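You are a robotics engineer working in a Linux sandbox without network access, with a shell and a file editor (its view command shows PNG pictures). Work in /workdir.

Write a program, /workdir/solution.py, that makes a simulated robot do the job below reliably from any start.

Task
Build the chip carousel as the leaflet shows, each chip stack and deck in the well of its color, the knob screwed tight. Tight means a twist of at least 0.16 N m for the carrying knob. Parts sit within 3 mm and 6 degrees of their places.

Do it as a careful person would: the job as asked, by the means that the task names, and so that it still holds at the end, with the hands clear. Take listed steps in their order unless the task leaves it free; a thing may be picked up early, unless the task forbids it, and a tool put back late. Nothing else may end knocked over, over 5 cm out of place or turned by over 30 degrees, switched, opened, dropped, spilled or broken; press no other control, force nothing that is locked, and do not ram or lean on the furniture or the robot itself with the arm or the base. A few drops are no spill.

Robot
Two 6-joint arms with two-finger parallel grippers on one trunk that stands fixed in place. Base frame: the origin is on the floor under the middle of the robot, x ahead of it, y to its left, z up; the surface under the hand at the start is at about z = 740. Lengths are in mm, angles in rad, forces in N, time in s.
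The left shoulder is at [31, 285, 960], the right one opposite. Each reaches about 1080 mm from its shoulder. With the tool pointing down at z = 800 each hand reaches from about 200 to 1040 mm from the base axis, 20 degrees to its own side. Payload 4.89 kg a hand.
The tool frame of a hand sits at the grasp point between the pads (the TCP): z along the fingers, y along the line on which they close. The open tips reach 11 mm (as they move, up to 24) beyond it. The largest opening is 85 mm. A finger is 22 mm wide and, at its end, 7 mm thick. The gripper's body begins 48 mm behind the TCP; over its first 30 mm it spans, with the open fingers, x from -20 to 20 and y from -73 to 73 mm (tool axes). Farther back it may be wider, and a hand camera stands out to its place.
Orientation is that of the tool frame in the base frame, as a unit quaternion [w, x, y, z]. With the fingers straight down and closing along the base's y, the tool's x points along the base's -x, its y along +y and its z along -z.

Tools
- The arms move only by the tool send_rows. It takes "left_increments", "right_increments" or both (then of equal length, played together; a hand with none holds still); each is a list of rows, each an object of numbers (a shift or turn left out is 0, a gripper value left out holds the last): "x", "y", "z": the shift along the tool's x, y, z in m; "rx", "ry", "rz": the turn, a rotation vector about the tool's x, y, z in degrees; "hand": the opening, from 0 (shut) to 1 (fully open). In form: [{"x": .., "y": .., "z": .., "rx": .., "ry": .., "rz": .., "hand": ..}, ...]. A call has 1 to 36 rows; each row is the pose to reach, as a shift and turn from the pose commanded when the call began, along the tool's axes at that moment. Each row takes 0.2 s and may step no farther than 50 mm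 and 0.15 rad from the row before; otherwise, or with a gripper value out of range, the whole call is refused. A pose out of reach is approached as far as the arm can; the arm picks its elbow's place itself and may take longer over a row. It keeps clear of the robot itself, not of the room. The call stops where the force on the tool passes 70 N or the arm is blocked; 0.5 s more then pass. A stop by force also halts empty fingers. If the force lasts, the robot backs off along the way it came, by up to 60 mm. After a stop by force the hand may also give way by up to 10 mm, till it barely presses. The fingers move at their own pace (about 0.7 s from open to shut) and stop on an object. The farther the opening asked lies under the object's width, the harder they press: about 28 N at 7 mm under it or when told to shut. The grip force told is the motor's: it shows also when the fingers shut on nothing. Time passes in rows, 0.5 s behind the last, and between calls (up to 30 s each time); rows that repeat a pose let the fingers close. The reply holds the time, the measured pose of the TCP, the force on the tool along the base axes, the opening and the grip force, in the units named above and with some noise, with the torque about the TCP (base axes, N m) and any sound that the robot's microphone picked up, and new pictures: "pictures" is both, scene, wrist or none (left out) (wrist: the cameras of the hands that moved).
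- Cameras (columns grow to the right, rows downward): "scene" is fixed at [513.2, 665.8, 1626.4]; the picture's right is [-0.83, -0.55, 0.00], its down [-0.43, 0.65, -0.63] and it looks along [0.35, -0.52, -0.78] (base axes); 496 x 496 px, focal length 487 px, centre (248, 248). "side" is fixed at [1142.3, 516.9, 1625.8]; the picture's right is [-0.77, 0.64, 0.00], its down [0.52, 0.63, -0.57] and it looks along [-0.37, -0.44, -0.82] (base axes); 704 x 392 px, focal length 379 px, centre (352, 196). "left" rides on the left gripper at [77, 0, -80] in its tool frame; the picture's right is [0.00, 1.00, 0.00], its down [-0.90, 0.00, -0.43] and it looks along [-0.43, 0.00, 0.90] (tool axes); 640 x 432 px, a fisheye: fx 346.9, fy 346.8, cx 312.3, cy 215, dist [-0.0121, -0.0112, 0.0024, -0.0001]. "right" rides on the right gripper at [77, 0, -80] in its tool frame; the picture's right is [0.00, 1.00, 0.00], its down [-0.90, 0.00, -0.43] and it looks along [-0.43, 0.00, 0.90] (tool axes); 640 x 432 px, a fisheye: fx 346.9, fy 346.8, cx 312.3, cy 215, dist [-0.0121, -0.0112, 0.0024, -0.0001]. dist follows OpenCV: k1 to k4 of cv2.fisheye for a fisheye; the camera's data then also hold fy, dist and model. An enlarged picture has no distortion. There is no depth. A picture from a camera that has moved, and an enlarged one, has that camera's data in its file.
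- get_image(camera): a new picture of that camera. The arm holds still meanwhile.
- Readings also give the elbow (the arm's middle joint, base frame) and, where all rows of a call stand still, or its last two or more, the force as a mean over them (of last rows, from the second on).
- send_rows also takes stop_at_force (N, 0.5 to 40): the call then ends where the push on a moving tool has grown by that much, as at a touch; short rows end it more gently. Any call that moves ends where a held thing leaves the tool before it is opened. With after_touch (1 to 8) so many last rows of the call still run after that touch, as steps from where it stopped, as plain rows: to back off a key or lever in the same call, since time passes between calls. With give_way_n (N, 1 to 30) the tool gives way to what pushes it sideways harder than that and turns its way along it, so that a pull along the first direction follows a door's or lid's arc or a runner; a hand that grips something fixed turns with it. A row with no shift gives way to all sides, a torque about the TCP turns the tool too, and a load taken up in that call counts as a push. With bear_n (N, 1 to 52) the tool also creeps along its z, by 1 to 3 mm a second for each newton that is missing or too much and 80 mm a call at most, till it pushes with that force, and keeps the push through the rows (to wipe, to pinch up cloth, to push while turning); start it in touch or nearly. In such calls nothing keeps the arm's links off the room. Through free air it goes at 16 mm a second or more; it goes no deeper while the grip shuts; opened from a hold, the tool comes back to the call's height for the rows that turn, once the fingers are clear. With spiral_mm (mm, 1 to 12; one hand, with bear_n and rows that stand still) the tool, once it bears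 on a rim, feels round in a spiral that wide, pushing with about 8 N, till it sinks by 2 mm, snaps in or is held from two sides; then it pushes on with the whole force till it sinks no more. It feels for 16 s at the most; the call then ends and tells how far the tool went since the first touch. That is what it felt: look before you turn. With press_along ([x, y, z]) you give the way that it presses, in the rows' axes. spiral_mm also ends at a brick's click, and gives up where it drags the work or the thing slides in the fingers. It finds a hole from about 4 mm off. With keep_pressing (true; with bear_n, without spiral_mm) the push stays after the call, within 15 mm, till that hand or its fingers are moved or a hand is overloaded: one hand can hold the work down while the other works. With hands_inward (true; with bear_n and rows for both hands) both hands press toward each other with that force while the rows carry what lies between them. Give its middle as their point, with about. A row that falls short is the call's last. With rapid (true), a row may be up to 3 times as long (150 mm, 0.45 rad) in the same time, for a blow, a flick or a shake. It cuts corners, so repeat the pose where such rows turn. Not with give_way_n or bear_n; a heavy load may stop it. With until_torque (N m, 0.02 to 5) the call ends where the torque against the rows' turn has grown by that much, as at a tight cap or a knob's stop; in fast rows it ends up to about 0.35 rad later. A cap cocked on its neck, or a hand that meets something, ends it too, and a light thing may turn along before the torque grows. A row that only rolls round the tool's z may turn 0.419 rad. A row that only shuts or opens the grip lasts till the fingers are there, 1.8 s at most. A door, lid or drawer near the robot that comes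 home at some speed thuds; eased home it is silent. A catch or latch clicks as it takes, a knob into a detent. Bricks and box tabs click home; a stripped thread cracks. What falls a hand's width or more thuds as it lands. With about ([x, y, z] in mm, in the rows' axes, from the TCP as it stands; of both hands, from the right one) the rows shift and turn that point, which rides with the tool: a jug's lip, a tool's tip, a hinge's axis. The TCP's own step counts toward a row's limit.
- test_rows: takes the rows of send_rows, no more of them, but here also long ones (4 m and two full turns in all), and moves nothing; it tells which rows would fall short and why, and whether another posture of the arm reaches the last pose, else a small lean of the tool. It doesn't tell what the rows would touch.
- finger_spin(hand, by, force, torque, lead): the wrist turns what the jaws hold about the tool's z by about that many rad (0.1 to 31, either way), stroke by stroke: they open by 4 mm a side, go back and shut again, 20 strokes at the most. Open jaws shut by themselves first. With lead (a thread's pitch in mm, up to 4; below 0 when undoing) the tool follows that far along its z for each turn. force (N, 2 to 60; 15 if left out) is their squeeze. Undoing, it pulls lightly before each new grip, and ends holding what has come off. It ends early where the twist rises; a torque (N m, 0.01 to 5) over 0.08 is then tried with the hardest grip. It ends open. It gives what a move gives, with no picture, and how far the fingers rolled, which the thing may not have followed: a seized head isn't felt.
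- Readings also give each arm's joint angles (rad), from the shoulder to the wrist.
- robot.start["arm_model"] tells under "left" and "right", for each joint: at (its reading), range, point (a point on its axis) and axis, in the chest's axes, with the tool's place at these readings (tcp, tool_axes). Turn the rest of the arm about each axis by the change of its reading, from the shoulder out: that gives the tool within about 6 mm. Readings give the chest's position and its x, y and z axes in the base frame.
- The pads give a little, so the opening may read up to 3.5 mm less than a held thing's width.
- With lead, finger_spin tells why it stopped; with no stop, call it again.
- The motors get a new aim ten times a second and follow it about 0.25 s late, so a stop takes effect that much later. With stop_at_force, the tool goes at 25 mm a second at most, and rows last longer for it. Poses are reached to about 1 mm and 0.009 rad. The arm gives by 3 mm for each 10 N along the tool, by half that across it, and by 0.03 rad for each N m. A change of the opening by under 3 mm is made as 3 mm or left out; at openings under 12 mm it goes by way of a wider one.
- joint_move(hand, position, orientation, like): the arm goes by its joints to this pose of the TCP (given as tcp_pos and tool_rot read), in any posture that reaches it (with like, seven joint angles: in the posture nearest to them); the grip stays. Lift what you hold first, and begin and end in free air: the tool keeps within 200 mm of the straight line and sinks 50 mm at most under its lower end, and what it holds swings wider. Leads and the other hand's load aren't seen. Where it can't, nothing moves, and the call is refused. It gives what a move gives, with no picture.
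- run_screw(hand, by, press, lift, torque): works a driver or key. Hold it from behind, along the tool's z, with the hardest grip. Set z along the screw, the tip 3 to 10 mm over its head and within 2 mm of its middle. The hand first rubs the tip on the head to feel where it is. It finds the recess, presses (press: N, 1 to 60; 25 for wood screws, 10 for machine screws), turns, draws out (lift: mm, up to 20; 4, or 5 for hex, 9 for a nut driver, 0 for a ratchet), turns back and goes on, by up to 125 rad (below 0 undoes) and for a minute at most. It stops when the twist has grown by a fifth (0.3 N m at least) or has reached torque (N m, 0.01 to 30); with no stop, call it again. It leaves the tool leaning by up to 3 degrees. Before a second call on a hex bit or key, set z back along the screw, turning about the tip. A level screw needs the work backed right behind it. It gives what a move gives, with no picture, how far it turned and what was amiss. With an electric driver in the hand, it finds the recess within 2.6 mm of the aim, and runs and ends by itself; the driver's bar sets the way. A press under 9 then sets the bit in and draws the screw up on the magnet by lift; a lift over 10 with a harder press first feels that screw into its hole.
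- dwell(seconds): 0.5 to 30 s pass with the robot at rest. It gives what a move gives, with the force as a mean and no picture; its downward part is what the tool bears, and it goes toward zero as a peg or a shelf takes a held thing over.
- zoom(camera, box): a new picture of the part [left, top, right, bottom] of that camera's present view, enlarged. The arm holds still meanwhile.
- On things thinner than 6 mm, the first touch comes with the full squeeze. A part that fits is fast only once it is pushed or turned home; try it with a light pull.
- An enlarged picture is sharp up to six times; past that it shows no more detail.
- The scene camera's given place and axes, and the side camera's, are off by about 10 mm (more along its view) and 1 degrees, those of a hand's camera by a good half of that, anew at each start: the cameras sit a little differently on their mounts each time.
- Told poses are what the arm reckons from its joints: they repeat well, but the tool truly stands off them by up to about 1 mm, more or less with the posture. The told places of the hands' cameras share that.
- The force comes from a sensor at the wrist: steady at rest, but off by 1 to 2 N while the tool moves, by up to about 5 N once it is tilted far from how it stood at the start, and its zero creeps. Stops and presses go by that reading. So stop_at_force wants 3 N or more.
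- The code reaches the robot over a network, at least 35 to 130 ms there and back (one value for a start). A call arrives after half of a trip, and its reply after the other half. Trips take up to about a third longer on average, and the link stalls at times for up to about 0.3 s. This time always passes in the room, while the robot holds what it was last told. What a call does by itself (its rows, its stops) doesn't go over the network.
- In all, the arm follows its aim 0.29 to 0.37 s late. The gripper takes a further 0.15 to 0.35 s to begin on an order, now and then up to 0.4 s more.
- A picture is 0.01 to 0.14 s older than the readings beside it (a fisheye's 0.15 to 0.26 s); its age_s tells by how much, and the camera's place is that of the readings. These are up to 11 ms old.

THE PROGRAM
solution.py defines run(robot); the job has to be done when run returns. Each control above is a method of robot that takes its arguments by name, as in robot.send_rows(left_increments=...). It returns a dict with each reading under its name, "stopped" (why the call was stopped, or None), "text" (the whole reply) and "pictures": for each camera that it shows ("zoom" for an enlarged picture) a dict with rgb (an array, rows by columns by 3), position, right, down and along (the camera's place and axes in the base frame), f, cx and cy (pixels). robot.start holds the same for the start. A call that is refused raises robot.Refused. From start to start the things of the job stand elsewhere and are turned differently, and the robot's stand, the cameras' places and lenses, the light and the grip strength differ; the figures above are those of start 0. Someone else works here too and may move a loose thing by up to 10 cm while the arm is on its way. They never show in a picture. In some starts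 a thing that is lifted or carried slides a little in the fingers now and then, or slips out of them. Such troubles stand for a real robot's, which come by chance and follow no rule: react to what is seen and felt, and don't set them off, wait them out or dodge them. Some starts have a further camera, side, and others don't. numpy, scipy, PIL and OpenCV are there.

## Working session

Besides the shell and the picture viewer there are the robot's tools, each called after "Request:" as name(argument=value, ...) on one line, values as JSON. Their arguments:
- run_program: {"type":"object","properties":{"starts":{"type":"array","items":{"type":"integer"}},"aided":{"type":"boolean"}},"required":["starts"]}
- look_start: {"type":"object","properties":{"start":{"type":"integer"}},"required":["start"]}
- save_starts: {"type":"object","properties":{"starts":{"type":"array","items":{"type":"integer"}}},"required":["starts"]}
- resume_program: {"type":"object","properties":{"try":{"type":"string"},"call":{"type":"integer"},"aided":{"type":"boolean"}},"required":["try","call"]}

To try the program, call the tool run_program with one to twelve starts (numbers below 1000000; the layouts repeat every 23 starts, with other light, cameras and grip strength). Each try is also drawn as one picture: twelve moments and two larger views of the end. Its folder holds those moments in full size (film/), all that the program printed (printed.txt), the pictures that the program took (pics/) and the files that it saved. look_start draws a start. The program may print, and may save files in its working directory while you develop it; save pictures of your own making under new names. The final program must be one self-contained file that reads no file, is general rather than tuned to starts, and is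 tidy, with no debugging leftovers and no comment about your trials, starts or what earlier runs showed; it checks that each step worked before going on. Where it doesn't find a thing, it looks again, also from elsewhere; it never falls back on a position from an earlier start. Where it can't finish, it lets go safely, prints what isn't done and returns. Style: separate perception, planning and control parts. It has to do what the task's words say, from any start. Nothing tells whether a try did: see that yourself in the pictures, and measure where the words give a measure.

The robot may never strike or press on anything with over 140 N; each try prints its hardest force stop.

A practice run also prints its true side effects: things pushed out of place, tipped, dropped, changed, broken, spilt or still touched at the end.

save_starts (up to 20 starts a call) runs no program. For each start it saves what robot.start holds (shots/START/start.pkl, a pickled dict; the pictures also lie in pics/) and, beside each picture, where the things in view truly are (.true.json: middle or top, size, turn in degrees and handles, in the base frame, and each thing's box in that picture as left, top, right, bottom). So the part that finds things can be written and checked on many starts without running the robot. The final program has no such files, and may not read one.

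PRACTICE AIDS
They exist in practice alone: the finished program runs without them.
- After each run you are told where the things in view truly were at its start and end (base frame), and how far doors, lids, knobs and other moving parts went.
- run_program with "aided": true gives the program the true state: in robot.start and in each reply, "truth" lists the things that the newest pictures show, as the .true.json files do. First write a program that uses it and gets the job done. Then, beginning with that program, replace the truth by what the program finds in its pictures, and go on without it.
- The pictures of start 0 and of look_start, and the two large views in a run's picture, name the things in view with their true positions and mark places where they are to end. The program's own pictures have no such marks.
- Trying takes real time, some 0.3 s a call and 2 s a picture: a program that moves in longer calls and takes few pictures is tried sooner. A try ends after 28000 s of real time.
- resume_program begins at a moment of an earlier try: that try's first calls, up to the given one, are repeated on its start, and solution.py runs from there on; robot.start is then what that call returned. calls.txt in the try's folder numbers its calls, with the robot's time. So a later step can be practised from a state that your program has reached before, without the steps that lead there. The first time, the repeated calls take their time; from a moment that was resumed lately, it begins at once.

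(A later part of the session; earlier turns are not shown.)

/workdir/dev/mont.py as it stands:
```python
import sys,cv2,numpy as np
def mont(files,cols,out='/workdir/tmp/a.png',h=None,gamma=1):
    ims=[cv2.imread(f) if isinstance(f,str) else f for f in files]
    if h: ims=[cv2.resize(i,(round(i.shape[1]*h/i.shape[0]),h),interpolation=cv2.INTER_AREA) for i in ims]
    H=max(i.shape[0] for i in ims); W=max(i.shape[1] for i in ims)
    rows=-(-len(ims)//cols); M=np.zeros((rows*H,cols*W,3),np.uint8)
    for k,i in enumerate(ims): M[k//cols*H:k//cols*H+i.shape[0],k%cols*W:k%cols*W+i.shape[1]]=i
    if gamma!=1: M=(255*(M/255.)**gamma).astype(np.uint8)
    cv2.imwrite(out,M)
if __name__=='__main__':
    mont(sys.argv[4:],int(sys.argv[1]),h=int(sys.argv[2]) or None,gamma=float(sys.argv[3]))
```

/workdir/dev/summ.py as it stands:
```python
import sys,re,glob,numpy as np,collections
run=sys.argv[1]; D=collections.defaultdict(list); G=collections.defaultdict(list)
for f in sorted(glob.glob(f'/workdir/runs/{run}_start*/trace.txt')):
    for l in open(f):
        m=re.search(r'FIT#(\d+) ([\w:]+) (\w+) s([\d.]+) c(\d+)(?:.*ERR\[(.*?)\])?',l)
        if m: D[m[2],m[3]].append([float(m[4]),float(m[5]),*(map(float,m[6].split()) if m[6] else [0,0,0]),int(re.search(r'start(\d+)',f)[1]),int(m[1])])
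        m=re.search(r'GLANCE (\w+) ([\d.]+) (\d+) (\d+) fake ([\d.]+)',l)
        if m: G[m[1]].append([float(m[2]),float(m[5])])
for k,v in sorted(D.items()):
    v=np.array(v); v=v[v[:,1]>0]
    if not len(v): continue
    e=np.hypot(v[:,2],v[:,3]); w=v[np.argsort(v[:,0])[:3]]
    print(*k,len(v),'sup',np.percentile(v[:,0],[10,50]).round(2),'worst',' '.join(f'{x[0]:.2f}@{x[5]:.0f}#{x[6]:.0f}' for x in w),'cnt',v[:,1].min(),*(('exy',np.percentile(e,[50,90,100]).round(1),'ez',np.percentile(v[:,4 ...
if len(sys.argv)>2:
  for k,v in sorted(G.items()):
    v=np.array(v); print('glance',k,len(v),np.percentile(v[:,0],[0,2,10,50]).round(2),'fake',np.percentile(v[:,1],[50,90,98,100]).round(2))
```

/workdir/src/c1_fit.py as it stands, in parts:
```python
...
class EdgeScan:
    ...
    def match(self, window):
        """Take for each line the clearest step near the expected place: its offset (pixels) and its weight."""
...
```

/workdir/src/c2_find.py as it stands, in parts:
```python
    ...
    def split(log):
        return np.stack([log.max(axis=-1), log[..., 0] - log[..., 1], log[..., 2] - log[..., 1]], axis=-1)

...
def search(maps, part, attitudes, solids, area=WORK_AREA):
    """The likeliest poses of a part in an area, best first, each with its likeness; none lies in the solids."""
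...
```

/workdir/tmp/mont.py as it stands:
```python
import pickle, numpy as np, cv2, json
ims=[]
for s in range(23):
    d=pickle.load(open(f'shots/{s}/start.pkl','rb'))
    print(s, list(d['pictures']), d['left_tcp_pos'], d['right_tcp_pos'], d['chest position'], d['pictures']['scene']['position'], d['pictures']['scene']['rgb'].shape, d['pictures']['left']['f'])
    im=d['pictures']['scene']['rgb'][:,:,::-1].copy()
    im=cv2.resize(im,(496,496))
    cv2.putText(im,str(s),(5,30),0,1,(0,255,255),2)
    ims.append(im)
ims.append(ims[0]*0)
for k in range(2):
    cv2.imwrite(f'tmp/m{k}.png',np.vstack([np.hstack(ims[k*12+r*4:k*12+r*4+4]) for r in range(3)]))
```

Request:
run_program(starts=[120,121,122,123,124,125,126,127,128,129,130,131], aided=true)

```text
start 120: the program ran to its end; ended at 1213 s after 550 calls; force stops 0; side effects: none; picture: runs/020_start120/film.png
truly, at the start (base frame, mm): carousel foot middle [755.0, 150.0, 818.0], turned -90.0 degrees; ball race middle [955.0, 150.0, 745.0], turned -153.0 degrees; chip stack middle [764.0, -20.0, 760.0], turned -144.0 degrees; chip stack middle [944.0, 28.0, 760.0], turned 148.0 degrees; chip stack middle [515.0, -128.0, 760.0], turned 42.0 degrees; chip stack middle [608.0, 251.0, 760.0], turned -131.0 degrees; chip stack middle [569.0, 120.0, 760.0], turned 176.0 degrees; chip stack middle [733.0, -205.0, 760.0], turned 96.0 degrees; card deck middle [919.0, -195.0, 785.0], turned -21.0 degrees; card deck middle [560.0, -44.0, 785.0], turned 20.0 degrees; chip drum middle [702.0, 528.0, 790.0], turned 151.0 degrees; deck cover middle [912.0, 312.0, 748.0], turned -87.0 degrees; carrying knob middle [884.0, 156.0, 753.0], turned 123.0 degrees
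truly, at the end (base frame, mm): carousel foot middle [755.0, 150.0, 818.0], turned -90.0 degrees; ball race middle [756.0, 150.0, 763.0], turned -138.0 degrees; chip stack middle [718.0, 213.0, 815.0], turned 149.0 degrees; chip stack middle [681.0, 149.0, 815.0], turned -150.0 degrees; chip stack middle [719.0, 86.0, 815.0], turned -150.0 degrees; chip stack middle [793.0, 85.0, 815.0], turned 135.0 degrees; chip stack middle [829.0, 150.0, 815.0], turned 161.0 degrees; chip stack middle [792.0, 214.0, 815.0], turned -150.0 degrees; card deck middle [781.0, 164.0, 819.0], turned -60.0 degrees; card deck middle [731.0, 135.0, 819.0], turned 120.0 degrees; chip drum middle [755.0, 149.0, 818.0], turned 120.0 degrees; deck cover middle [755.0, 150.0, 876.0], turned -104.0 degrees; carrying knob middle [755.0, 150.0, 898.0], turned -95.0 degrees
The carousel is built and its knob is tight.
calls 550 cpu 80

start 121: the program ran to its end; ended at 1165 s after 527 calls; force stops 0; side effects: none; picture: runs/020_start121/film.png
truly, at the start (base frame, mm): carousel foot middle [705.0, 150.0, 818.0], turned -90.0 degrees; ball race middle [551.0, 144.0, 745.0], turned -52.0 degrees; chip stack middle [480.0, -97.0, 760.0], turned 21.0 degrees; chip stack middle [836.0, -73.0, 760.0], turned 80.0 degrees; chip stack middle [711.0, -55.0, 760.0], turned -9.0 degrees; chip stack middle [841.0, 188.0, 760.0], turned 23.0 degrees; chip stack middle [618.0, -91.0, 760.0], turned 41.0 degrees; chip stack middle [530.0, 279.0, 760.0], turned 159.0 degrees; card deck middle [630.0, -245.0, 785.0], turned 36.0 degrees; card deck middle [841.0, 85.0, 785.0], turned 178.0 degrees; chip drum middle [645.0, 496.0, 790.0], turned -118.0 degrees; deck cover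 middle [872.0, 309.0, 748.0], turned -91.0 degrees; carrying knob middle [861.0, 13.0, 753.0], turned 18.0 degrees
truly, at the end (base frame, mm): carousel foot middle [705.0, 150.0, 818.0], turned -90.0 degrees; ball race middle [705.0, 149.0, 763.0], turned -38.0 degrees; chip stack middle [642.0, 114.0, 815.0], turned -166.0 degrees; chip stack middle [705.0, 77.0, 815.0], turned -45.0 degrees; chip stack middle [769.0, 113.0, 815.0], turned 165.0 degrees; chip stack middle [769.0, 187.0, 815.0], turned 20.0 degrees; chip stack middle [705.0, 224.0, 815.0], turned -30.0 degrees; chip stack middle [642.0, 187.0, 815.0], turned 164.0 degrees; card deck middle [691.0, 175.0, 819.0], turned 29.0 degrees; card deck middle [719.0, 124.0, 819.0], turned -151.0 degrees; chip drum middle [705.0, 150.0, 818.0], turned -151.0 degrees; deck cover middle [706.0, 150.0, 876.0], turned -106.0 degrees; carrying knob middle [705.0, 150.0, 898.0], turned 25.0 degrees
The carousel is built and its knob is tight.
calls 527 cpu 83

start 122: the program ran to its end; ended at 1289 s after 576 calls; force stops 0; side effects: none; picture: runs/020_start122/film.png
truly, at the start (base frame, mm): carousel foot middle [805.0, 50.0, 818.0], turned -90.0 degrees; ball race middle [973.0, 22.0, 745.0], turned -167.0 degrees; chip stack middle [688.0, -342.0, 760.0], turned -32.0 degrees; chip stack middle [790.0, -167.0, 760.0], turned -6.0 degrees; chip stack middle [961.0, -73.0, 760.0], turned -159.0 degrees; chip stack middle [648.0, 144.0, 760.0], turned -124.0 degrees; chip stack middle [815.0, -286.0, 760.0], turned 95.0 degrees; chip stack middle [644.0, -253.0, 760.0], turned 54.0 degrees; card deck middle [678.0, 2.0, 785.0], turned 70.0 degrees; card deck middle [916.0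, -294.0, 785.0], turned -123.0 degrees; chip drum middle [746.0, 355.0, 790.0], turned 55.0 degrees; deck cover middle [975.0, 163.0, 748.0], turned -82.0 degrees; carrying knob middle [908.0, -172.0, 753.0], turned 164.0 degrees
truly, at the end (base frame, mm): carousel foot middle [805.0, 50.0, 818.0], turned -90.0 degrees; ball race middle [804.0, 50.0, 763.0], turned -137.0 degrees; chip stack middle [858.0, 101.0, 815.0], turned -105.0 degrees; chip stack middle [787.0, 121.0, 815.0], turned -180.0 degrees; chip stack middle [735.0, 70.0, 815.0], turned -175.0 degrees; chip stack middle [753.0, -2.0, 815.0], turned 66.0 degrees; chip stack middle [823.0, -22.0, 815.0], turned -76.0 degrees; chip stack middle [876.0, 29.0, 815.0], turned -93.0 degrees; card deck middle [825.0, 29.0, 819.0], turned 44.0 degrees; card deck middle [785.0, 70.0, 819.0], turned -136.0 degrees; chip drum middle [805.0, 50.0, 818.0], turned 44.0 degrees; deck cover middle [805.0, 50.0, 876.0], turned -83.0 degrees; carrying knob middle [805.0, 50.0, 898.0], turned 176.0 degrees
green stack: the hand has no room to set it down as it holds it
knob: the knob isn't where it was
The carousel is built and its knob is tight.
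calls 576 cpu 83

start 123: the program ran to its end; ended at 1186 s after 529 calls; force stops 0; side effects: none; picture: runs/020_start123/film.png
truly, at the start (base frame, mm): carousel foot middle [805.0, 150.0, 818.0], turned -90.0 degrees; ball race middle [559.0, 199.0, 745.0], turned 94.0 degrees; chip stack middle [762.0, -234.0, 760.0], turned 100.0 degrees; chip stack middle [759.0, -125.0, 760.0], turned -146.0 degrees; chip stack middle [604.0, 85.0, 760.0], turned 14.0 degrees; chip stack middle [1011.0, 72.0, 760.0], turned 1.0 degrees; chip stack middle [615.0, -149.0, 760.0], turned 73.0 degrees; chip stack middle [742.0, 284.0, 760.0], turned 85.0 degrees; card deck middle [871.0, -99.0, 785.0], turned -89.0 degrees; card deck middle [937.0, -77.0, 785.0], turned -111.0 degrees; chip drum middle [726.0, 499.0, 790.0], turned 146.0 degrees; deck cover middle [958.0, 323.0, 748.0], turned -92.0 degrees; carrying knob middle [739.0, 2.0, 753.0], turned -69.0 degrees
truly, at the end (base frame, mm): carousel foot middle [805.0, 150.0, 818.0], turned -90.0 degrees; ball race middle [805.0, 150.0, 763.0], turned 94.0 degrees; chip stack middle [767.0, 213.0, 815.0], turned -165.0 degrees; chip stack middle [731.0, 150.0, 815.0], turned -134.0 degrees; chip stack middle [769.0, 86.0, 815.0], turned -148.0 degrees; chip stack middle [843.0, 87.0, 815.0], turned 134.0 degrees; chip stack middle [880.0, 151.0, 815.0], turned -15.0 degrees; chip stack middle [841.0, 216.0, 815.0], turned -125.0 degrees; card deck middle [830.0, 166.0, 819.0], turned -59.0 degrees; card deck middle [780.0, 135.0, 819.0], turned -59.0 degrees; chip drum middle [805.0, 151.0, 818.0], turned 121.0 degrees; deck cover middle [805.0, 151.0, 876.0], turned -105.0 degrees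; carrying knob middle [805.0, 150.0, 898.0], turned -105.0 degrees
The carousel is built and its knob is tight.
calls 529 cpu 83

start 124: the program ran to its end; ended at 1240 s after 513 calls; force stops 0; side effects: none; picture: runs/020_start124/film.png
truly, at the start (base frame, mm): carousel foot middle [653.0, 127.0, 818.0], turned 92.0 degrees; ball race middle [807.0, 64.0, 745.0], turned -47.0 degrees; chip stack middle [751.0, -24.0, 760.0], turned -43.0 degrees; chip stack middle [969.0, -69.0, 760.0], turned 172.0 degrees; chip stack middle [682.0, -127.0, 760.0], turned -27.0 degrees; chip stack middle [921.0, 75.0, 760.0], turned -154.0 degrees; chip stack middle [833.0, -139.0, 760.0], turned -33.0 degrees; chip stack middle [844.0, -280.0, 760.0], turned -166.0 degrees; card deck middle [854.0, -32.0, 785.0], turned 166.0 degrees; card deck middle [681.0, -250.0, 785.0], turned -82.0 degrees; chip drum middle [624.0, 375.0, 790.0], turned 12.0 degrees; deck cover middle [901.0, 273.0, 748.0], turned 174.0 degrees; carrying knob middle [910.0, 394.0, 753.0], turned -57.0 degrees
truly, at the end (base frame, mm): carousel foot middle [653.0, 127.0, 818.0], turned 92.0 degrees; ball race middle [654.0, 127.0, 763.0], turned 14.0 degrees; chip stack middle [724.0, 108.0, 815.0], turned 165.0 degrees; chip stack middle [706.0, 180.0, 815.0], turned -134.0 degrees; chip stack middle [635.0, 198.0, 815.0], turned 180.0 degrees; chip stack middle [582.0, 146.0, 815.0], turned 171.0 degrees; chip stack middle [601.0, 75.0, 815.0], turned 16.0 degrees; chip stack middle [672.0, 56.0, 815.0], turned 180.0 degrees; card deck middle [645.0, 99.0, 819.0], turned -15.0 degrees; card deck middle [660.0, 155.0, 819.0], turned 165.0 degrees; chip drum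 middle [653.0, 127.0, 818.0], turned -15.0 degrees; deck cover middle [653.0, 127.0, 876.0], turned 160.0 degrees; carrying knob middle [653.0, 127.0, 898.0], turned -67.0 degrees
The carousel is built and its knob is tight.
calls 513 cpu 77

start 125: the program ran to its end; ended at 1212 s after 555 calls; force stops 0; side effects: none; picture: runs/020_start125/film.png
truly, at the start (base frame, mm): carousel foot middle [736.0, 211.0, 818.0], turned -84.0 degrees; ball race middle [792.0, 360.0, 745.0], turned 71.0 degrees; chip stack middle [557.0, -136.0, 760.0], turned -123.0 degrees; chip stack middle [807.0, 48.0, 760.0], turned 34.0 degrees; chip stack middle [651.0, -231.0, 760.0], turned -98.0 degrees; chip stack middle [542.0, 243.0, 760.0], turned 36.0 degrees; chip stack middle [942.0, 95.0, 760.0], turned 16.0 degrees; chip stack middle [947.0, -119.0, 760.0], turned 70.0 degrees; card deck middle [912.0, 188.0, 785.0], turned 160.0 degrees; card deck middle [621.0, 67.0, 785.0], turned -124.0 degrees; chip drum middle [675.0, 554.0, 790.0], turned -89.0 degrees; deck cover middle [927.0, 376.0, 748.0], turned -86.0 degrees; carrying knob middle [731.0, 49.0, 753.0], turned 164.0 degrees
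truly, at the end (base frame, mm): carousel foot middle [736.0, 211.0, 818.0], turned -84.0 degrees; ball race middle [736.0, 211.0, 763.0], turned 161.0 degrees; chip stack middle [693.0, 151.0, 815.0], turned 40.0 degrees; chip stack middle [767.0, 144.0, 815.0], turned 145.0 degrees; chip stack middle [810.0, 204.0, 815.0], turned -141.0 degrees; chip stack middle [780.0, 271.0, 815.0], turned -141.0 degrees; chip stack middle [706.0, 278.0, 815.0], turned -34.0 degrees; chip stack middle [662.0, 217.0, 815.0], turned -156.0 degrees; card deck middle [713.0, 228.0, 819.0], turned 54.0 degrees; card deck middle [760.0, 193.0, 819.0], turned -126.0 degrees; chip drum middle [736.0, 211.0, 818.0], turned -125.0 degrees; deck cover middle [736.0, 210.0, 876.0], turned -93.0 degrees; carrying knob middle [736.0, 211.0, 898.0], turned 120.0 degrees
ball race: the ball race isn't where it was
ball race: the ball race isn't where it was
ball race: the ball race isn't where it was
white stack: the white stack isn't where it was
The carousel is built and its knob is tight.
calls 555 cpu 82

start 126: the program ran to its end; ended at 1166 s after 538 calls; force stops 0; side effects: none; picture: runs/020_start126/film.png
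truly, at the start (base frame, mm): carousel foot middle [806.0, 158.0, 818.0], turned -85.0 degrees; ball race middle [722.0, 358.0, 745.0], turned 5.0 degrees; chip stack middle [915.0, -155.0, 760.0], turned -46.0 degrees; chip stack middle [827.0, -221.0, 760.0], turned 11.0 degrees; chip stack middle [636.0, -198.0, 760.0], turned -15.0 degrees; chip stack middle [856.0, -17.0, 760.0], turned -143.0 degrees; chip stack middle [598.0, 74.0, 760.0], turned 172.0 degrees; chip stack middle [820.0, 327.0, 760.0], turned -139.0 degrees; card deck middle [951.0, 215.0, 785.0], turned -58.0 degrees; card deck middle [629.0, -17.0, 785.0], turned -60.0 degrees; chip drum middle [875.0, 577.0, 790.0], turned 75.0 degrees; deck cover middle [959.0, 373.0, 748.0], turned -102.0 degrees; carrying knob middle [968.0, 113.0, 753.0], turned -42.0 degrees
truly, at the end (base frame, mm): carousel foot middle [806.0, 158.0, 818.0], turned -85.0 degrees; ball race middle [806.0, 158.0, 763.0], turned -15.0 degrees; chip stack middle [858.0, 210.0, 815.0], turned -105.0 degrees; chip stack middle [787.0, 230.0, 815.0], turned 180.0 degrees; chip stack middle [735.0, 178.0, 815.0], turned 165.0 degrees; chip stack middle [754.0, 106.0, 815.0], turned -135.0 degrees; chip stack middle [825.0, 86.0, 815.0], turned 137.0 degrees; chip stack middle [878.0, 139.0, 815.0], turned -1.0 degrees; card deck middle [827.0, 138.0, 819.0], turned 44.0 degrees; card deck middle [786.0, 179.0, 819.0], turned -135.0 degrees; chip drum middle [806.0, 158.0, 818.0], turned 45.0 degrees; deck cover middle [806.0, 159.0, 876.0], turned -150.0 degrees; carrying knob middle [806.0, 158.0, 898.0], turned -8.0 degrees
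ball race: it slipped out of the fingers
cover: it slipped out of the fingers
The carousel is built and its knob is tight.
calls 538 cpu 76

start 127: the program ran to its end; ended at 1133 s after 507 calls; force stops 0; side effects: none; picture: runs/020_start127/film.png
truly, at the start (base frame, mm): carousel foot middle [705.0, 200.0, 818.0], turned -90.0 degrees; ball race middle [715.0, 350.0, 745.0], turned 21.0 degrees; chip stack middle [716.0, 41.0, 760.0], turned 57.0 degrees; chip stack middle [666.0, -250.0, 760.0], turned -74.0 degrees; chip stack middle [562.0, -43.0, 760.0], turned -34.0 degrees; chip stack middle [850.0, 49.0, 760.0], turned 42.0 degrees; chip stack middle [592.0, -152.0, 760.0], turned -10.0 degrees; chip stack middle [521.0, 141.0, 760.0], turned 77.0 degrees; card deck middle [842.0, 170.0, 785.0], turned 68.0 degrees; card deck middle [850.0, -154.0, 785.0], turned -126.0 degrees; chip drum middle [785.0, 591.0, 790.0], turned 165.0 degrees; deck cover middle [861.0, 364.0, 748.0], turned -91.0 degrees; carrying knob middle [798.0, -75.0, 753.0], turned -93.0 degrees; leaflet middle [1040.0, 179.0, 873.0], turned -89.0 degrees
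truly, at the end (base frame, mm): carousel foot middle [705.0, 200.0, 818.0], turned -90.0 degrees; chip stack middle [654.0, 253.0, 815.0], turned 150.0 degrees; chip stack middle [634.0, 182.0, 815.0], turned 44.0 degrees; chip stack middle [685.0, 129.0, 815.0], turned -136.0 degrees; chip stack middle [757.0, 147.0, 815.0], turned -166.0 degrees; chip stack middle [777.0, 219.0, 815.0], turned 45.0 degrees; chip stack middle [725.0, 271.0, 815.0], turned -135.0 degrees; card deck middle [727.0, 220.0, 819.0], turned 134.0 degrees; card deck middle [686.0, 180.0, 819.0], turned -46.0 degrees; chip drum middle [706.0, 200.0, 818.0], turned 135.0 degrees; deck cover middle [705.0, 200.0, 876.0], turned -92.0 degrees; carrying knob middle [705.0, 200.0, 898.0], turned -55.0 degrees
The carousel is built and its knob is tight.
calls 507 cpu 78

start 128: the program ran to its end; ended at 1166 s after 526 calls; force stops 0; side effects: none; picture: runs/020_start128/film.png
truly, at the start (base frame, mm): carousel foot middle [763.0, 14.0, 818.0], turned -100.0 degrees; ball race middle [617.0, 287.0, 745.0], turned 77.0 degrees; chip stack middle [893.0, -347.0, 760.0], turned -6.0 degrees; chip stack middle [674.0, -296.0, 760.0], turned -105.0 degrees; chip stack middle [765.0, -176.0, 760.0], turned 5.0 degrees; chip stack middle [911.0, -150.0, 760.0], turned -177.0 degrees; chip stack middle [540.0, -117.0, 760.0], turned -97.0 degrees; chip stack middle [542.0, 96.0, 760.0], turned -180.0 degrees; card deck middle [632.0, -147.0, 785.0], turned 73.0 degrees; card deck middle [773.0, -358.0, 785.0], turned 94.0 degrees; chip drum middle [815.0, 451.0, 790.0], turned -124.0 degrees; deck cover middle [802.0, 205.0, 748.0], turned -116.0 degrees; carrying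 knob middle [588.0, -10.0, 753.0], turned -5.0 degrees
truly, at the end (base frame, mm): carousel foot middle [763.0, 14.0, 818.0], turned -100.0 degrees; ball race middle [764.0, 14.0, 763.0], turned 32.0 degrees; chip stack middle [693.0, -5.0, 815.0], turned -151.0 degrees; chip stack middle [744.0, -58.0, 815.0], turned -61.0 degrees; chip stack middle [816.0, -40.0, 815.0], turned 178.0 degrees; chip stack middle [836.0, 31.0, 815.0], turned -122.0 degrees; chip stack middle [785.0, 84.0, 815.0], turned -15.0 degrees; chip stack middle [713.0, 67.0, 815.0], turned 164.0 degrees; card deck middle [757.0, 42.0, 819.0], turned 14.0 degrees; card deck middle [771.0, -14.0, 819.0], turned -166.0 degrees; chip drum middle [764.0, 14.0, 818.0], turned -166.0 degrees; deck cover middle [763.0, 14.0, 876.0], turned -144.0 degrees; carrying knob middle [763.0, 14.0, 898.0], turned -131.0 degrees
ball race: the ball race isn't where it was
The carousel is built and its knob is tight.
calls 526 cpu 80

start 129: the program ran to its end; ended at 1332 s after 614 calls; force stops 0; side effects: none; picture: runs/020_start129/film.png
truly, at the start (base frame, mm): carousel foot middle [742.0, 204.0, 818.0], turned -90.0 degrees; ball race middle [596.0, 387.0, 745.0], turned -58.0 degrees; chip stack middle [598.0, -78.0, 760.0], turned 30.0 degrees; chip stack middle [793.0, -124.0, 760.0], turned 148.0 degrees; chip stack middle [687.0, 1.0, 760.0], turned -15.0 degrees; chip stack middle [941.0, -55.0, 760.0], turned -85.0 degrees; chip stack middle [836.0, -3.0, 760.0], turned 27.0 degrees; chip stack middle [886.0, -194.0, 760.0], turned -11.0 degrees; card deck middle [905.0, 105.0, 785.0], turned 144.0 degrees; card deck middle [678.0, -172.0, 785.0],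 turned 36.0 degrees; chip drum middle [836.0, 467.0, 790.0], turned -129.0 degrees; deck cover middle [909.0, 216.0, 748.0], turned -93.0 degrees; carrying knob middle [607.0, 214.0, 753.0], turned 127.0 degrees
truly, at the end (base frame, mm): carousel foot middle [742.0, 204.0, 818.0], turned -90.0 degrees; ball race middle [742.0, 204.0, 763.0], turned -73.0 degrees; chip stack middle [669.0, 206.0, 815.0], turned 29.0 degrees; chip stack middle [705.0, 142.0, 815.0], turned -117.0 degrees; chip stack middle [778.0, 139.0, 815.0], turned 149.0 degrees; chip stack middle [817.0, 203.0, 815.0], turned 5.0 degrees; chip stack middle [781.0, 268.0, 815.0], turned -107.0 degrees; chip stack middle [707.0, 269.0, 815.0], turned -180.0 degrees; card deck middle [743.0, 234.0, 819.0], turned -1.0 degrees; card deck middle [742.0, 176.0, 819.0], turned 179.0 degrees; chip drum middle [742.0, 205.0, 818.0], turned 179.0 degrees; deck cover middle [742.0, 205.0, 876.0], turned -136.0 degrees; carrying knob middle [742.0, 204.0, 898.0], turned 98.0 degrees
drum: it slipped out of the fingers
drum: it slipped out of the fingers
red deck: it slipped out of the fingers
blue deck: it slipped out of the fingers
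cover: it slipped out of the fingers
The carousel is built and its knob is tight.
calls 614 cpu 95

start 130: the program ran to its end; ended at 1421 s after 628 calls; force stops 0; side effects: none; picture: runs/020_start130/film.png
truly, at the start (base frame, mm): carousel foot middle [790.0, 116.0, 818.0], turned -91.0 degrees; ball race middle [635.0, 226.0, 745.0], turned 15.0 degrees; chip stack middle [649.0, 81.0, 760.0], turned -177.0 degrees; chip stack middle [811.0, -46.0, 760.0], turned 66.0 degrees; chip stack middle [910.0, -207.0, 760.0], turned -2.0 degrees; chip stack middle [1009.0, 6.0, 760.0], turned -23.0 degrees; chip stack middle [677.0, -71.0, 760.0], turned 54.0 degrees; chip stack middle [969.0, 118.0, 760.0], turned -70.0 degrees; card deck middle [982.0, -120.0, 785.0], turned 142.0 degrees; card deck middle [629.0, 6.0, 785.0], turned -11.0 degrees; chip drum middle [770.0, 429.0, 790.0], turned -103.0 degrees; deck cover middle [975.0, 288.0, 748.0], turned -93.0 degrees; carrying knob middle [755.0, -230.0, 753.0], turned 29.0 degrees
truly, at the end (base frame, mm): carousel foot middle [770.0, 204.0, 818.0], turned -92.0 degrees; ball race middle [770.0, 204.0, 763.0], turned 30.0 degrees; chip stack middle [733.0, 140.0, 815.0], turned -143.0 degrees; chip stack middle [807.0, 140.0, 815.0], turned 152.0 degrees; chip stack middle [845.0, 204.0, 815.0], turned -150.0 degrees; chip stack middle [807.0, 268.0, 815.0], turned 61.0 degrees; chip stack middle [734.0, 268.0, 815.0], turned -166.0 degrees; chip stack middle [696.0, 204.0, 815.0], turned 50.0 degrees; card deck middle [746.0, 218.0, 819.0], turned 60.0 degrees; card deck middle [796.0, 190.0, 819.0], turned 60.0 degrees; chip drum middle [770.0, 204.0, 818.0],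 turned -120.0 degrees; deck cover middle [770.0, 204.0, 876.0], turned -92.0 degrees; carrying knob middle [770.0, 204.0, 898.0], turned 81.0 degrees
ball race: the carousel isn't where it was
The carousel is built and its knob is tight.
calls 628 cpu 97

start 131: the program ran to its end; ended at 1138 s after 509 calls; force stops 0; side effects: none; picture: runs/020_start131/film.png
truly, at the start (base frame, mm): carousel foot middle [633.0, 247.0, 818.0], turned 13.0 degrees; ball race middle [571.0, 43.0, 745.0], turned -96.0 degrees; chip stack middle [671.0, -52.0, 760.0], turned -30.0 degrees; chip stack middle [595.0, -208.0, 760.0], turned -95.0 degrees; chip stack middle [450.0, 19.0, 760.0], turned -13.0 degrees; chip stack middle [869.0, 223.0, 760.0], turned 116.0 degrees; chip stack middle [786.0, -66.0, 760.0], turned 129.0 degrees; chip stack middle [685.0, 79.0, 760.0], turned -143.0 degrees; card deck middle [842.0, 88.0, 785.0], turned -127.0 degrees; card deck middle [543.0, -70.0, 785.0], turned -129.0 degrees; chip drum middle [707.0, 523.0, 790.0], turned -6.0 degrees; deck cover middle [860.0, 335.0, 748.0], turned -90.0 degrees; carrying knob middle [775.0, 73.0, 753.0], turned 71.0 degrees
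truly, at the end (base frame, mm): carousel foot middle [633.0, 247.0, 818.0], turned 13.0 degrees; ball race middle [634.0, 247.0, 763.0], turned -65.0 degrees; chip stack middle [696.0, 209.0, 815.0], turned 164.0 degrees; chip stack middle [698.0, 283.0, 815.0], turned -121.0 degrees; chip stack middle [633.0, 321.0, 815.0], turned -120.0 degrees; chip stack middle [569.0, 284.0, 815.0], turned 174.0 degrees; chip stack middle [568.0, 210.0, 815.0], turned -168.0 degrees; chip stack middle [632.0, 173.0, 815.0], turned -65.0 degrees; card deck middle [618.0, 223.0, 819.0], turned -30.0 degrees; card deck middle [647.0, 272.0, 819.0], turned -30.0 degrees; chip drum middle [633.0, 247.0, 818.0], turned -30.0 degrees; deck cover middle [633.0, 247.0, 876.0], turned -90.0 degrees; carrying knob middle [633.0, 247.0, 898.0], turned 91.0 degrees
The carousel is built and its knob is tight.
calls 509 cpu 79
```

```bash
cd /workdir; python3 dev/summ.py 020; grep -h -A0 "^   -> (True\|^   -> (False" runs/020_start*/trace.txt | cut -c1-170 | awk 'NR%2==0'; for s in 126 129; do grep -B3 "^!! \(pick\|set_in\|set_down\)" runs/020_start$s/trace.txt | grep -v FIT | cut -c1-180; done
```

```text
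held:measure_hold COVER 26 sup [0.86 0.88] worst 0.84@126#118 0.86@123#115 0.86@122#121 cnt 202.0 exy [0.7 1.4 3.3] ez [-1.6  0.4  1.7]
held:measure_hold DECK 52 sup [0.78 0.9 ] worst 0.72@121#25 0.73@122#25 0.74@131#34 cnt 118.0 exy [0.8 1.6 3.3] ez [-1.7  0.   1.7]
held:measure_hold DRUM 27 sup [0.79 0.82] worst 0.76@122#15 0.77@122#17 0.79@129#23 cnt 624.0 exy [0.6 2.  3.4] ez [-1.9  0.2  1.8]
held:measure_hold KNOB 28 sup [0.81 0.86] worst 0.79@121#126 0.80@129#146 0.80@131#122 cnt 43.0 exy [0.6 1.5 3.3] ez [-0.7  0.4  1.7]
held:measure_hold RACE 32 sup [0.74 0.78] worst 0.70@124#8 0.71@122#5 0.72@126#7 cnt 103.0 exy [0.7 1.2 1.5] ez [-2.7  0.1  1.8]
held:measure_hold STACK 222 sup [0.76 0.88] worst 0.59@128#48 0.60@122#88 0.61@129#78 cnt 71.0 exy [0.6 1.4 3.8] ez [-3.2  0.3  2.4]
rest:inspect ASM 1 sup [0.95 0.95] worst 0.95@130#6 cnt 180.0 exy [0.3 0.3 0.3] ez [0.4 0.4 0.4]
rest:inspect COVER 14 sup [0.9  0.92] worst 0.89@122#115 0.89@126#112 0.91@123#111 cnt 310.0 exy [0.8 1.8 2.8] ez [-0.9  0.3  1. ]
rest:inspect DECK 29 sup [0.78 0.85] worst 0.71@130#25 0.76@130#33 0.76@131#28 cnt 111.0 exy [0.8 1.6 3.9] ez [-0.2  0.8  1.4]
rest:inspect DRUM 14 sup [0.73 0.77] worst 0.70@126#10 0.73@129#10 0.74@125#21 cnt 811.0 exy [0.9 1.8 2.1] ez [-1.3  0.2  0.9]
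rest:inspect KNOB 17 sup [0.71 0.77] worst 0.67@126#124 0.70@122#131 0.72@126#120 cnt 62.0 exy [0.5 1.8 2.2] ez [-0.5  0.   0.5]
rest:inspect RACE 17 sup [0.82 0.89] worst 0.80@122#1 0.82@125#13 0.82@130#8 cnt 85.0 exy [0.7 2.4 2.6] ez [-1.4  0.1  1.1]
rest:inspect STACK 173 sup [0.8  0.88] worst 0.63@126#76 0.69@121#106 0.70@128#105 cnt 212.0 exy [0.7 1.8 3.6] ez [-1.9  0.7  2.3]
rest:measure ASM 278 sup [0.67 0.76] worst 0.13@130#4 0.54@129#113 0.56@129#115 cnt 137.0 exy [ 0.8  2.1 93.8] ez [-1.4  0.2  1.4]
rest:measure COVER 28 sup [0.88 0.9 ] worst 0.87@126#114 0.88@121#116 0.88@126#109 cnt 237.0 exy [0.6 1.7 3.5] ez [-1.   0.3  1.3]
rest:measure DECK 58 sup [0.87 0.92] worst 0.81@122#29 0.84@126#20 0.84@131#29 cnt 121.0 exy [0.8 1.9 2.9] ez [-1.1  0.6  1.9]
rest:measure DRUM 28 sup [0.8  0.82] worst 0.78@129#12 0.79@126#11 0.79@129#20 cnt 659.0 exy [0.6 1.9 2.6] ez [-1.2  0.1  1.3]
rest:measure KNOB 34 sup [0.72 0.77] worst 0.09@122#125 0.69@126#125 0.70@124#117 cnt 70.0 exy [ 0.6  1.9 82.6] ez [-1.1  0.1  1.4]
rest:measure RACE 33 sup [0.49 0.77] worst 0.07@128#2 0.34@125#3 0.38@125#11 cnt 119.0 exy [ 0.8  1.8 53.8] ez [-2.7  0.   1.5]
rest:measure STACK 300 sup [0.77 0.87] worst 0.28@125#86 0.56@125#90 0.59@129#77 cnt 78.0 exy [ 0.7  1.6 10.5] ez [-3.5  0.4  2.3]
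seat:is_seated COVER 12 sup [0.86 0.87] worst 0.85@126#119 0.86@122#122 0.87@124#115 cnt 274.0 exy [0.7 1.4 2.6] ez [-1.1  0.3  1.5]
seat:is_seated DECK 24 sup [0.95 0.96] worst 0.94@128#37 0.95@121#26 0.95@124#34 cnt 110.0 exy [0.9 2.2 3.2] ez [0.4 2.  3.6]
seat:is_seated DRUM 12 sup [0.83 0.87] worst 0.82@129#26 0.83@122#18 0.83@126#18 cnt 891.0 exy [0.6 1.9 2.3] ez [-1.   0.4  1.7]
seat:is_seated KNOB 12 sup [0.86 0.88] worst 0.85@122#138 0.86@131#125 0.87@128#129 cnt 70.0 exy [0.7 2.  2.9] ez [-1.   0.2  1.3]
seat:is_seated RACE 12 sup [0.89 0.94] worst 0.88@125#20 0.89@128#12 0.91@129#9 cnt 27.0 exy [0.9 1.6 1.9] ez [-2.5  0.6  1.4]
seat:is_seated STACK 72 sup [0.73 0.92] worst 0.68@121#113 0.70@131#84 0.71@126#83 cnt 150.0 exy [0.9 1.9 3.4] ez [-0.6  1.6  3.3]
--
--
--
--
--
--
--
--
--
--
--
--
--
--
--
--
--
--
--
--
--
--
--
  79 t155.9 l send_r n3  at[801.1 161.6 928. ] w53.3 F[1.1 0.5 0. ] T[-5. 18. -9.] 
  80 t160.2 l send_r n18 {'stop_at_force': 4.0} at[801.3 161.2 912.5] w53.3 F[ 0.7 -0.5 -0.3] T[ 6. 10.  3.] 
  81 t167.5 l send_r n34 {'stop_at_force': 4.0} at[801.3 161.  792.2] w45.1 F[2.  0.  0.7] T[-4. 18. -3.] stopped in row 32 (left hand): the held thing left the tool
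!! set_in it slipped out of the fingers
--
  459 t880.2 l send_r n1  at[957.3 374.7 770.7] w31.2 F[-0.2 -0.6  0. ] T[ 7. -4. -2.] 
  460 t881.1 l send_r n1  at[957.4 374.7 770.7] w31.2 F[-0.3 -0.6 -0.5] T[ 7. -8. -2.] 
  461 t883.0 l send_r n7  at[956.9 374.8 821.1] w20.4 F[ 0.2 -0.9 -0.5] T[14.  2. -2.] stopped in row 7 (left hand): the held thing left the tool
!! pick it slipped out of the fingers
SET_IN left 
  101 t201.7 l send_r n17  at[ 829.7  434.9 1045.1] w12.7 F[0.4 0.  0.1] T[2. 4. 0.] stopped in row 7 (left hand): the held thing left the tool
    TEXT left joints allow a turn about the tool's z of: [2.967, -2.967] | heard: thud | stopped in row 7 (left hand): the held thing left the tool; the commanded pose is now the m
!! set_in it slipped out of the fingers
--
  115 t221.4 l send_r n1  at[837.8 474.8 834.7] w22.1 F[0.5 0.  0.3] T[ 1. -5.  2.] 
  116 t222.3 l send_r n1  at[837.8 474.8 834.7] w22.1 F[0.6 0.1 0.6] T[ 1.  6. -2.] 
  117 t223.9 l send_r n8  at[837.3 474.9 888. ] w12.7 F[ 0.5 -0.1  0.1] T[ 2.  3. -3.] stopped in row 6 (left hand): the held thing left the tool
!! pick it slipped out of the fingers
--
  161 t300.3 l send_r n1  at[904.  105.1 822.3] w58.8 F[0.1 0.6 1.5] T[-10.   6.   0.] 
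  162 t301.2 l send_r n1  at[904.  105.1 822.3] w58.8 F[0.8 0.4 1.2] T[-8.  8.  1.] 
  163 t302.9 l send_r n8  at[903.9 105.  886.4] w49.9 F[0.7 0.2 1.2] T[-5.  8. -1.] stopped in row 7 (left hand): the held thing left the tool
!! pick it slipped out of the fingers
--
  202 t379.3 l send_r n1  at[ 678.4 -170.8  821.9] w58.8 F[ 0.5  0.6 -0.2] T[-7.  5. -1.] 
  203 t380.3 l send_r n1  at[ 678.5 -170.9  821.9] w58.8 F[ 0.4  0.8 -0.1] T[-9.  2. -1.] 
  204 t382.1 l send_r n8  at[ 678.4 -170.7  886.6] w49.9 F[0.9 0.4 0. ] T[-6.  8. -5.] stopped in row 8 (left hand): the held thing left the tool
!! pick it slipped out of the fingers
--
SET_IN left 
  558 t1078.8 l send_r n15  at[898.4 214.7 972.2] w22.9 F[ 0.7  0.1 -0.5] T[-1.  3. -2.] stopped in row 6 (left hand): the held thing left the tool
    TEXT left joints allow a turn about the tool's z of: [2.618, -3.316] | heard: thud | stopped in row 6 (left hand): the held thing left the tool; the commanded pose is now the m
!! set_in it slipped out of the fingers
```

```bash
cd /workdir; for s in 125 128 122; do echo == $s; grep -v GLANCE runs/020_start$s/trace.txt | grep -B5 -A9 "^!! \(pick\|set_in\|set_down\)" | grep -v send_r | cut -c1-180; done
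```

```text
== 125
  FIT#2 rest:measure RACE s0.77 c120 at[790.6 361.2 742.4] d[-1.   2.2 -1.9] r[0. 0. 0.] ERR[-1.4  1.2 -2.6] tilt0/0.0
  FIT#3 rest:measure RACE s0.34 c120 at[790.6 361.  744.7] d[ 0.  -0.1  2.3] r[0. 0. 0.] ERR[-1.4  1.  -0.3] tilt0/0.0
!! pick the ball race isn't where it was
BACK_OFF
FIND ball race
  IDENTIFY ball race 1 (array([788.8, 360.6, 739.5]), array([0., 0., 1.]))
  FIT#4 find RACE s0.00 c0 at[788.8 360.6 744.5] d[0. 0. 0.] r[0. 0. 0.] ERR[-3.2  0.6 -0.5] tilt0/0.0
INSPECT ball race
  FIT#5 rest:inspect RACE s0.84 c120 at[789.8 360.7 743.8] d[ 0.9  0.  -0.7] r[0. 0. 0.] ERR[-2.2  0.7 -1.2] tilt0/0.0
--
  FIT#6 rest:measure RACE s0.78 c120 at[790.3 360.7 742.3] d[ 0.5  0.  -1.5] r[0. 0. 0.] ERR[-1.7  0.7 -2.7] tilt0/0.0
  FIT#7 rest:measure RACE s0.44 c119 at[782.  353.7 744.3] d[-8.3 -7.   2. ] r[0. 0. 0.] ERR[-10.   -6.3  -0.7] tilt0/0.0
!! pick the ball race isn't where it was
BACK_OFF
FIND ball race
  IDENTIFY ball race 1 (array([788.8, 359.9, 739.5]), array([0., 0., 1.]))
  FIT#8 find RACE s0.00 c0 at[788.8 359.9 744.5] d[0. 0. 0.] r[0. 0. 0.] ERR[-3.2 -0.1 -0.5] tilt0/0.0
INSPECT ball race
  FIT#9 rest:inspect RACE s0.84 c121 at[789.4 360.3 743.6] d[ 0.6  0.4 -1. ] r[0. 0. 0.] ERR[-2.6  0.3 -1.4] tilt0/0.0
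--
  FIT#10 rest:measure RACE s0.74 c120 at[791.1 361.5 742.5] d[ 1.7  1.1 -1. ] r[0. 0. 0.] ERR[-0.9  1.5 -2.5] tilt0/0.0
  FIT#11 rest:measure RACE s0.38 c119 at[781.8 371.9 745. ] d[-9.3 10.5  2.4] r[0. 0. 0.] ERR[-10.2  11.9  -0. ] tilt0/0.0
!! pick the ball race isn't where it was
BACK_OFF
FIND ball race
  IDENTIFY ball race 1 (array([789.1, 361.2, 739.6]), array([0., 0., 1.]))
  FIT#12 find RACE s0.00 c0 at[789.1 361.2 744.6] d[0. 0. 0.] r[0. 0. 0.] ERR[-2.9  1.2 -0.4] tilt0/0.0
INSPECT ball race
  FIT#13 rest:inspect RACE s0.82 c121 at[789.8 361.1 743.9] d[ 0.7 -0.  -0.6] r[0. 0. 0.] ERR[-2.2  1.1 -1.1] tilt0/0.0
--
  FIT#85 rest:measure STACK s0.76 c248 at[ 555.8 -134.2  757.1] d[ 0.7 -0.7 -2. ] r[-0.  -0.  -0.1] ERR[-1.2  1.8 -2.9] tilt90/90.0
  FIT#86 rest:measure STACK s0.28 c78 at[ 550.8 -127.5  758.3] d[-5.   6.7  1.2] r[-0.  -0.  -0.2] ERR[-6.2  8.5 -1.7] tilt90/90.0
!! pick the white stack isn't where it was
BACK_OFF
FIND white stack
  IDENTIFY white stack 1 (array([ 554.2, -133.5,  759.5]), array([-0.8,  0.6,  0. ]))
  FIT#87 find STACK s0.00 c0 at[ 554.2 -133.5  759.2] d[0. 0. 0.] r[0. 0. 0.] ERR[-2.8  2.5 -0.8] tilt90/90.0
INSPECT white stack
  FIT#88 rest:inspect STACK s0.79 c262 at[ 554.5 -133.4  758.8] d[ 0.3  0.1 -0.4] r[-0.  -0.   0.1] ERR[-2.5  2.6 -1.2] tilt90/90.0
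== 128
   -> left final=True cost1.0 w54 g(0, 0, 5) tilt40/40 to[764.1  13.4 757.5] 0.7s
PICK left ball race left
  FIT#2 rest:measure RACE s0.07 c119 at[611.7 280.4 744.9] d[-6.  -6.9 -0.3] r[0. 0. 0.] ERR[53.7 -3.6 -0.1] tilt0/0.0
!! pick the ball race isn't where it was
BACK_OFF
FIND ball race
  IDENTIFY ball race 1 (array([557.7, 283.9, 740. ]), array([0., 0., 1.]))
  FIT#3 find RACE s0.00 c0 at[557.7 283.9 745. ] d[0. 0. 0.] r[0. 0. 0.] ERR[-0.3 -0.1 -0. ] tilt0/0.0
INSPECT ball race
  FIT#4 rest:inspect RACE s0.87 c119 at[557.9 283.9 745.1] d[0.2 0.1 0.1] r[0. 0. 0.] ERR[-0.1 -0.1  0.1] tilt0/0.0
== 122
SET_DOWN left 
  FIT#38 held:measure_hold STACK s0.90 c136 at[673.4 197.6 811.8] d[-0.4  0.1 -4.3] r[ 1.4  4.2 -0.1] ERR[ 0.4 -0.4 -0.2] tilt5/4.7
!! set_down the hand has no room to set it down as it holds it
BACK_OFF
SET_DOWN left 
  FIT#39 held:measure_hold STACK s0.86 c136 at[703.9 256.8 793.9] d[0.1 0.  0. ] r[ 0. -0. -0.] ERR[ 0.9 -0.2 -0.1] tilt90/90.1
--
  FIT#124 rest:measure KNOB s0.74 c74 at[ 907.8 -172.3  752.4] d[-0.2 -0.7 -0.7] r[0. 0. 0.] ERR[-0.2 -0.3 -0.6] tilt0/0.0
  FIT#125 rest:measure KNOB s0.09 c70 at[ 910.5 -166.3  753.2] d[2.7 5.9 0.9] r[0. 0. 0.] ERR[-81.5 -13.3   0.2] tilt0/0.0
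!! pick the knob isn't where it was
BACK_OFF
FIND knob
  IDENTIFY knob 1 (array([ 991.7, -153.7,  739.9]), array([0., 0., 1.]))
  FIT#126 find KNOB s0.00 c0 at[ 992.1 -153.7  752.9] d[0. 0. 0.] r[0. 0. 0.] ERR[ 0.1 -0.7 -0.1] tilt0/0.0
INSPECT knob
  FIT#127 rest:inspect KNOB s0.72 c74 at[ 992.2 -153.4  752.5] d[ 0.1  0.3 -0.4] r[0. 0. 0.] ERR[ 0.2 -0.4 -0.5] tilt0/0.0
```

```bash
cd /workdir; for f in runs/020_start*/trace.txt; do echo -n "${f:14:3} "; grep -E "^   -> \((True|False)" $f | tail -1 | cut -c8-150 | sed 's/array//g'; python3 - $f <<'EOF'
import sys,re,numpy as np
E={'l':[],'r':[]}; side='l'
for l in open(sys.argv[1]):
    m=re.match(r'  \d+ t[\d.]+ ([lr]) ',l)
    if m: side=m[1]
    m=re.search(r'FIT#\d+ (rest|held)\S+ \w+ s([\d.]+) c\d+.*ERR\[(.*?)\]',l)
    if m and float(m[2])>.5: E[side].append(list(map(float,m[3].split())))
print('      ',*[f"{k} n{len(v)} mean{np.mean(v,0).round(1)} sd{np.std(v,0).round(1)}" for k,v in E.items() if v])
EOF
done; grep -c CALIBRATE runs/020_start*/trace.txt | tr '\n' ' '; R=runs/020_start125;  python3 dev/mont.py 4 400 1 $R/fit002.jpg $R/fit003.jpg $R/fit085.jpg $R/fit086.jpg
```

```text
120 True, [([-0.7,  2.8,  8. , 10.6,  1.3, 11.5]), ([ 5.4, -3. , -4.2, -5.6, -2.8,  2.2])]) 6.8s
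       l n109 mean[-0.1 -0.3  0.4] sd[0.4 0.4 0.4] r n8 mean[-0.4  0.7  0.3] sd[0.5 0.3 0.6]
121 True, [([-6.4, -3.7,  5.3,  3.1,  7. ,  4.1]), ([ 1.8, -6. , -6.2, -2.9,  3.4, -2.2])]) 7.7s
       l n110 mean[-0.4 -0.  -0. ] sd[0.4 0.3 0.5] r n5 mean[-0.4 -0.4  0.1] sd[0.1 0.3 0.8]
122 True, [([ 3. , -0.6,  7.8,  5.5, -1.4, -1.8]), ([-3.1, -0.4, -0. , -2.3,  0.3, -0.7])]) 7.3s
       l n86 mean[-0.1  0.1  0.3] sd[0.5 0.4 0.5] r n36 mean[-0.4 -0.3 -0.4] sd[0.7 0.4 0.5]
123 True, [([ 2.1,  6. , -4.3, -4.3,  4.1,  9.6]), ([-3.4, -1.9,  6.1,  5.4,  4.4,  1.7])]) 8.1s
       l n93 mean[-0.3  0.3  0.4] sd[0.3 0.4 0.5] r n19 mean[-0.2 -0.   0.1] sd[0.3 0.4 0.5]
124 True, [([-3.4,  3.9, -0.1,  0.6, -1.6,  4.3]), ([ 2.9, -1.6,  6.2, -8. , -6.4, -3.8])]) 8.0s
       l n88 mean[ 0.1 -0.3  0.8] sd[0.4 0.4 0.5] r n21 mean[-0.3  0.   0.8] sd[0.5 0.4 0.5]
125 True, [([ 7.1, -7.8,  5. ,  3.9, -0.5,  6.8]), ([-3.1, -0.7, -5.7, -1.6, -3.3, 10.6])]) 5.9s
       l n110 mean[-2.1  1.2 -0.9] sd[0.8 1.  0.9] r n8 mean[ 0.4 -0.8  1.3] sd[0.7 0.8 0.8]
126 True, [([5.2, 5.1, 0.9, 6.4, 0.1, 0.3]), ([ 0.6, -6.8, -8.5,  5.4, -3. , -0.9])]) 6.8s
       l n108 mean[0.5 1.4 0.6] sd[0.5 0.4 0.4] r n8 mean[-0.4  0.  -1.1] sd[0.5 0.3 0.9]
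127 True, [([  3.7,  -1. , -12.1,   0.8,  -1.6,   8.4]), ([ -0.1,   1.4,  -1. , -10. , -18.7,   7.7])]) 7.0s
       l n106 mean[-0.1  0.6  0.4] sd[0.4 0.4 0.5] r n4 mean[-0.4  0.   0.1] sd[0.2 0.3 0.5]
128 True, [([  4. ,  -3. ,  -9.4,   7.2, -10.3,  -7.1]), ([-8.5,  0. , -6.3,  1.8,  3.3, -4.5])]) 7.4s
       l n89 mean[0.5 0.  0.3] sd[0.6 0.4 0.4] r n24 mean[ 0.1 -0.2  0.1] sd[0.6 0.3 0.6]
129 True, [([  0.8,  -0.3,  10.1,  14. , -15.8, -10.7]), ([ 3.8,  6.8, -8.9, -4. , -7.1, -3.3])]) 7.9s
       l n114 mean[0.2 1.2 0.3] sd[0.4 0.5 0.4] r n16 mean[-0.3 -0.   0.2] sd[0.4 0.3 0.5]
130 True, [([ 1.6, -0.8, -1.6, -1. , -6.6,  3.4]), ([ -4.4,   7. ,  -8.6,  -1.2,  -1.2, -10.1])]) 7.7s
       l n106 mean[-0.   0.   0.3] sd[0.4 0.3 0.4] r n25 mean[-0.4 -0.1 -0.1] sd[0.5 0.3 0.5]
131 True, [([-4.7,  3.9, -1. , -2.9,  7.8,  3.4]), ([-1.8,  3.3, -1.4, -3.1,  8.4, 11.9])]) 7.8s
       l n107 mean[-0.1 -0.   1.3] sd[0.6 0.4 0.6] r n4 mean[ 0.2 -1.1  0.2] sd[0.4 0.1 0.7]
runs/020_start120/trace.txt:2 runs/020_start121/trace.txt:2 runs/020_start122/trace.txt:2 runs/020_start123/trace.txt:2 runs/020_start124/trace.txt:2 runs/020_start125/trace.txt:2 runs/020_start126/trace.txt:2 runs/020_start127/trace.txt:2 runs/020_start128/trace.txt:2 runs/020_start129/trace.txt:2 runs/020_start130/trace.txt:2 runs/020_start131/trace.txt:2 
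```

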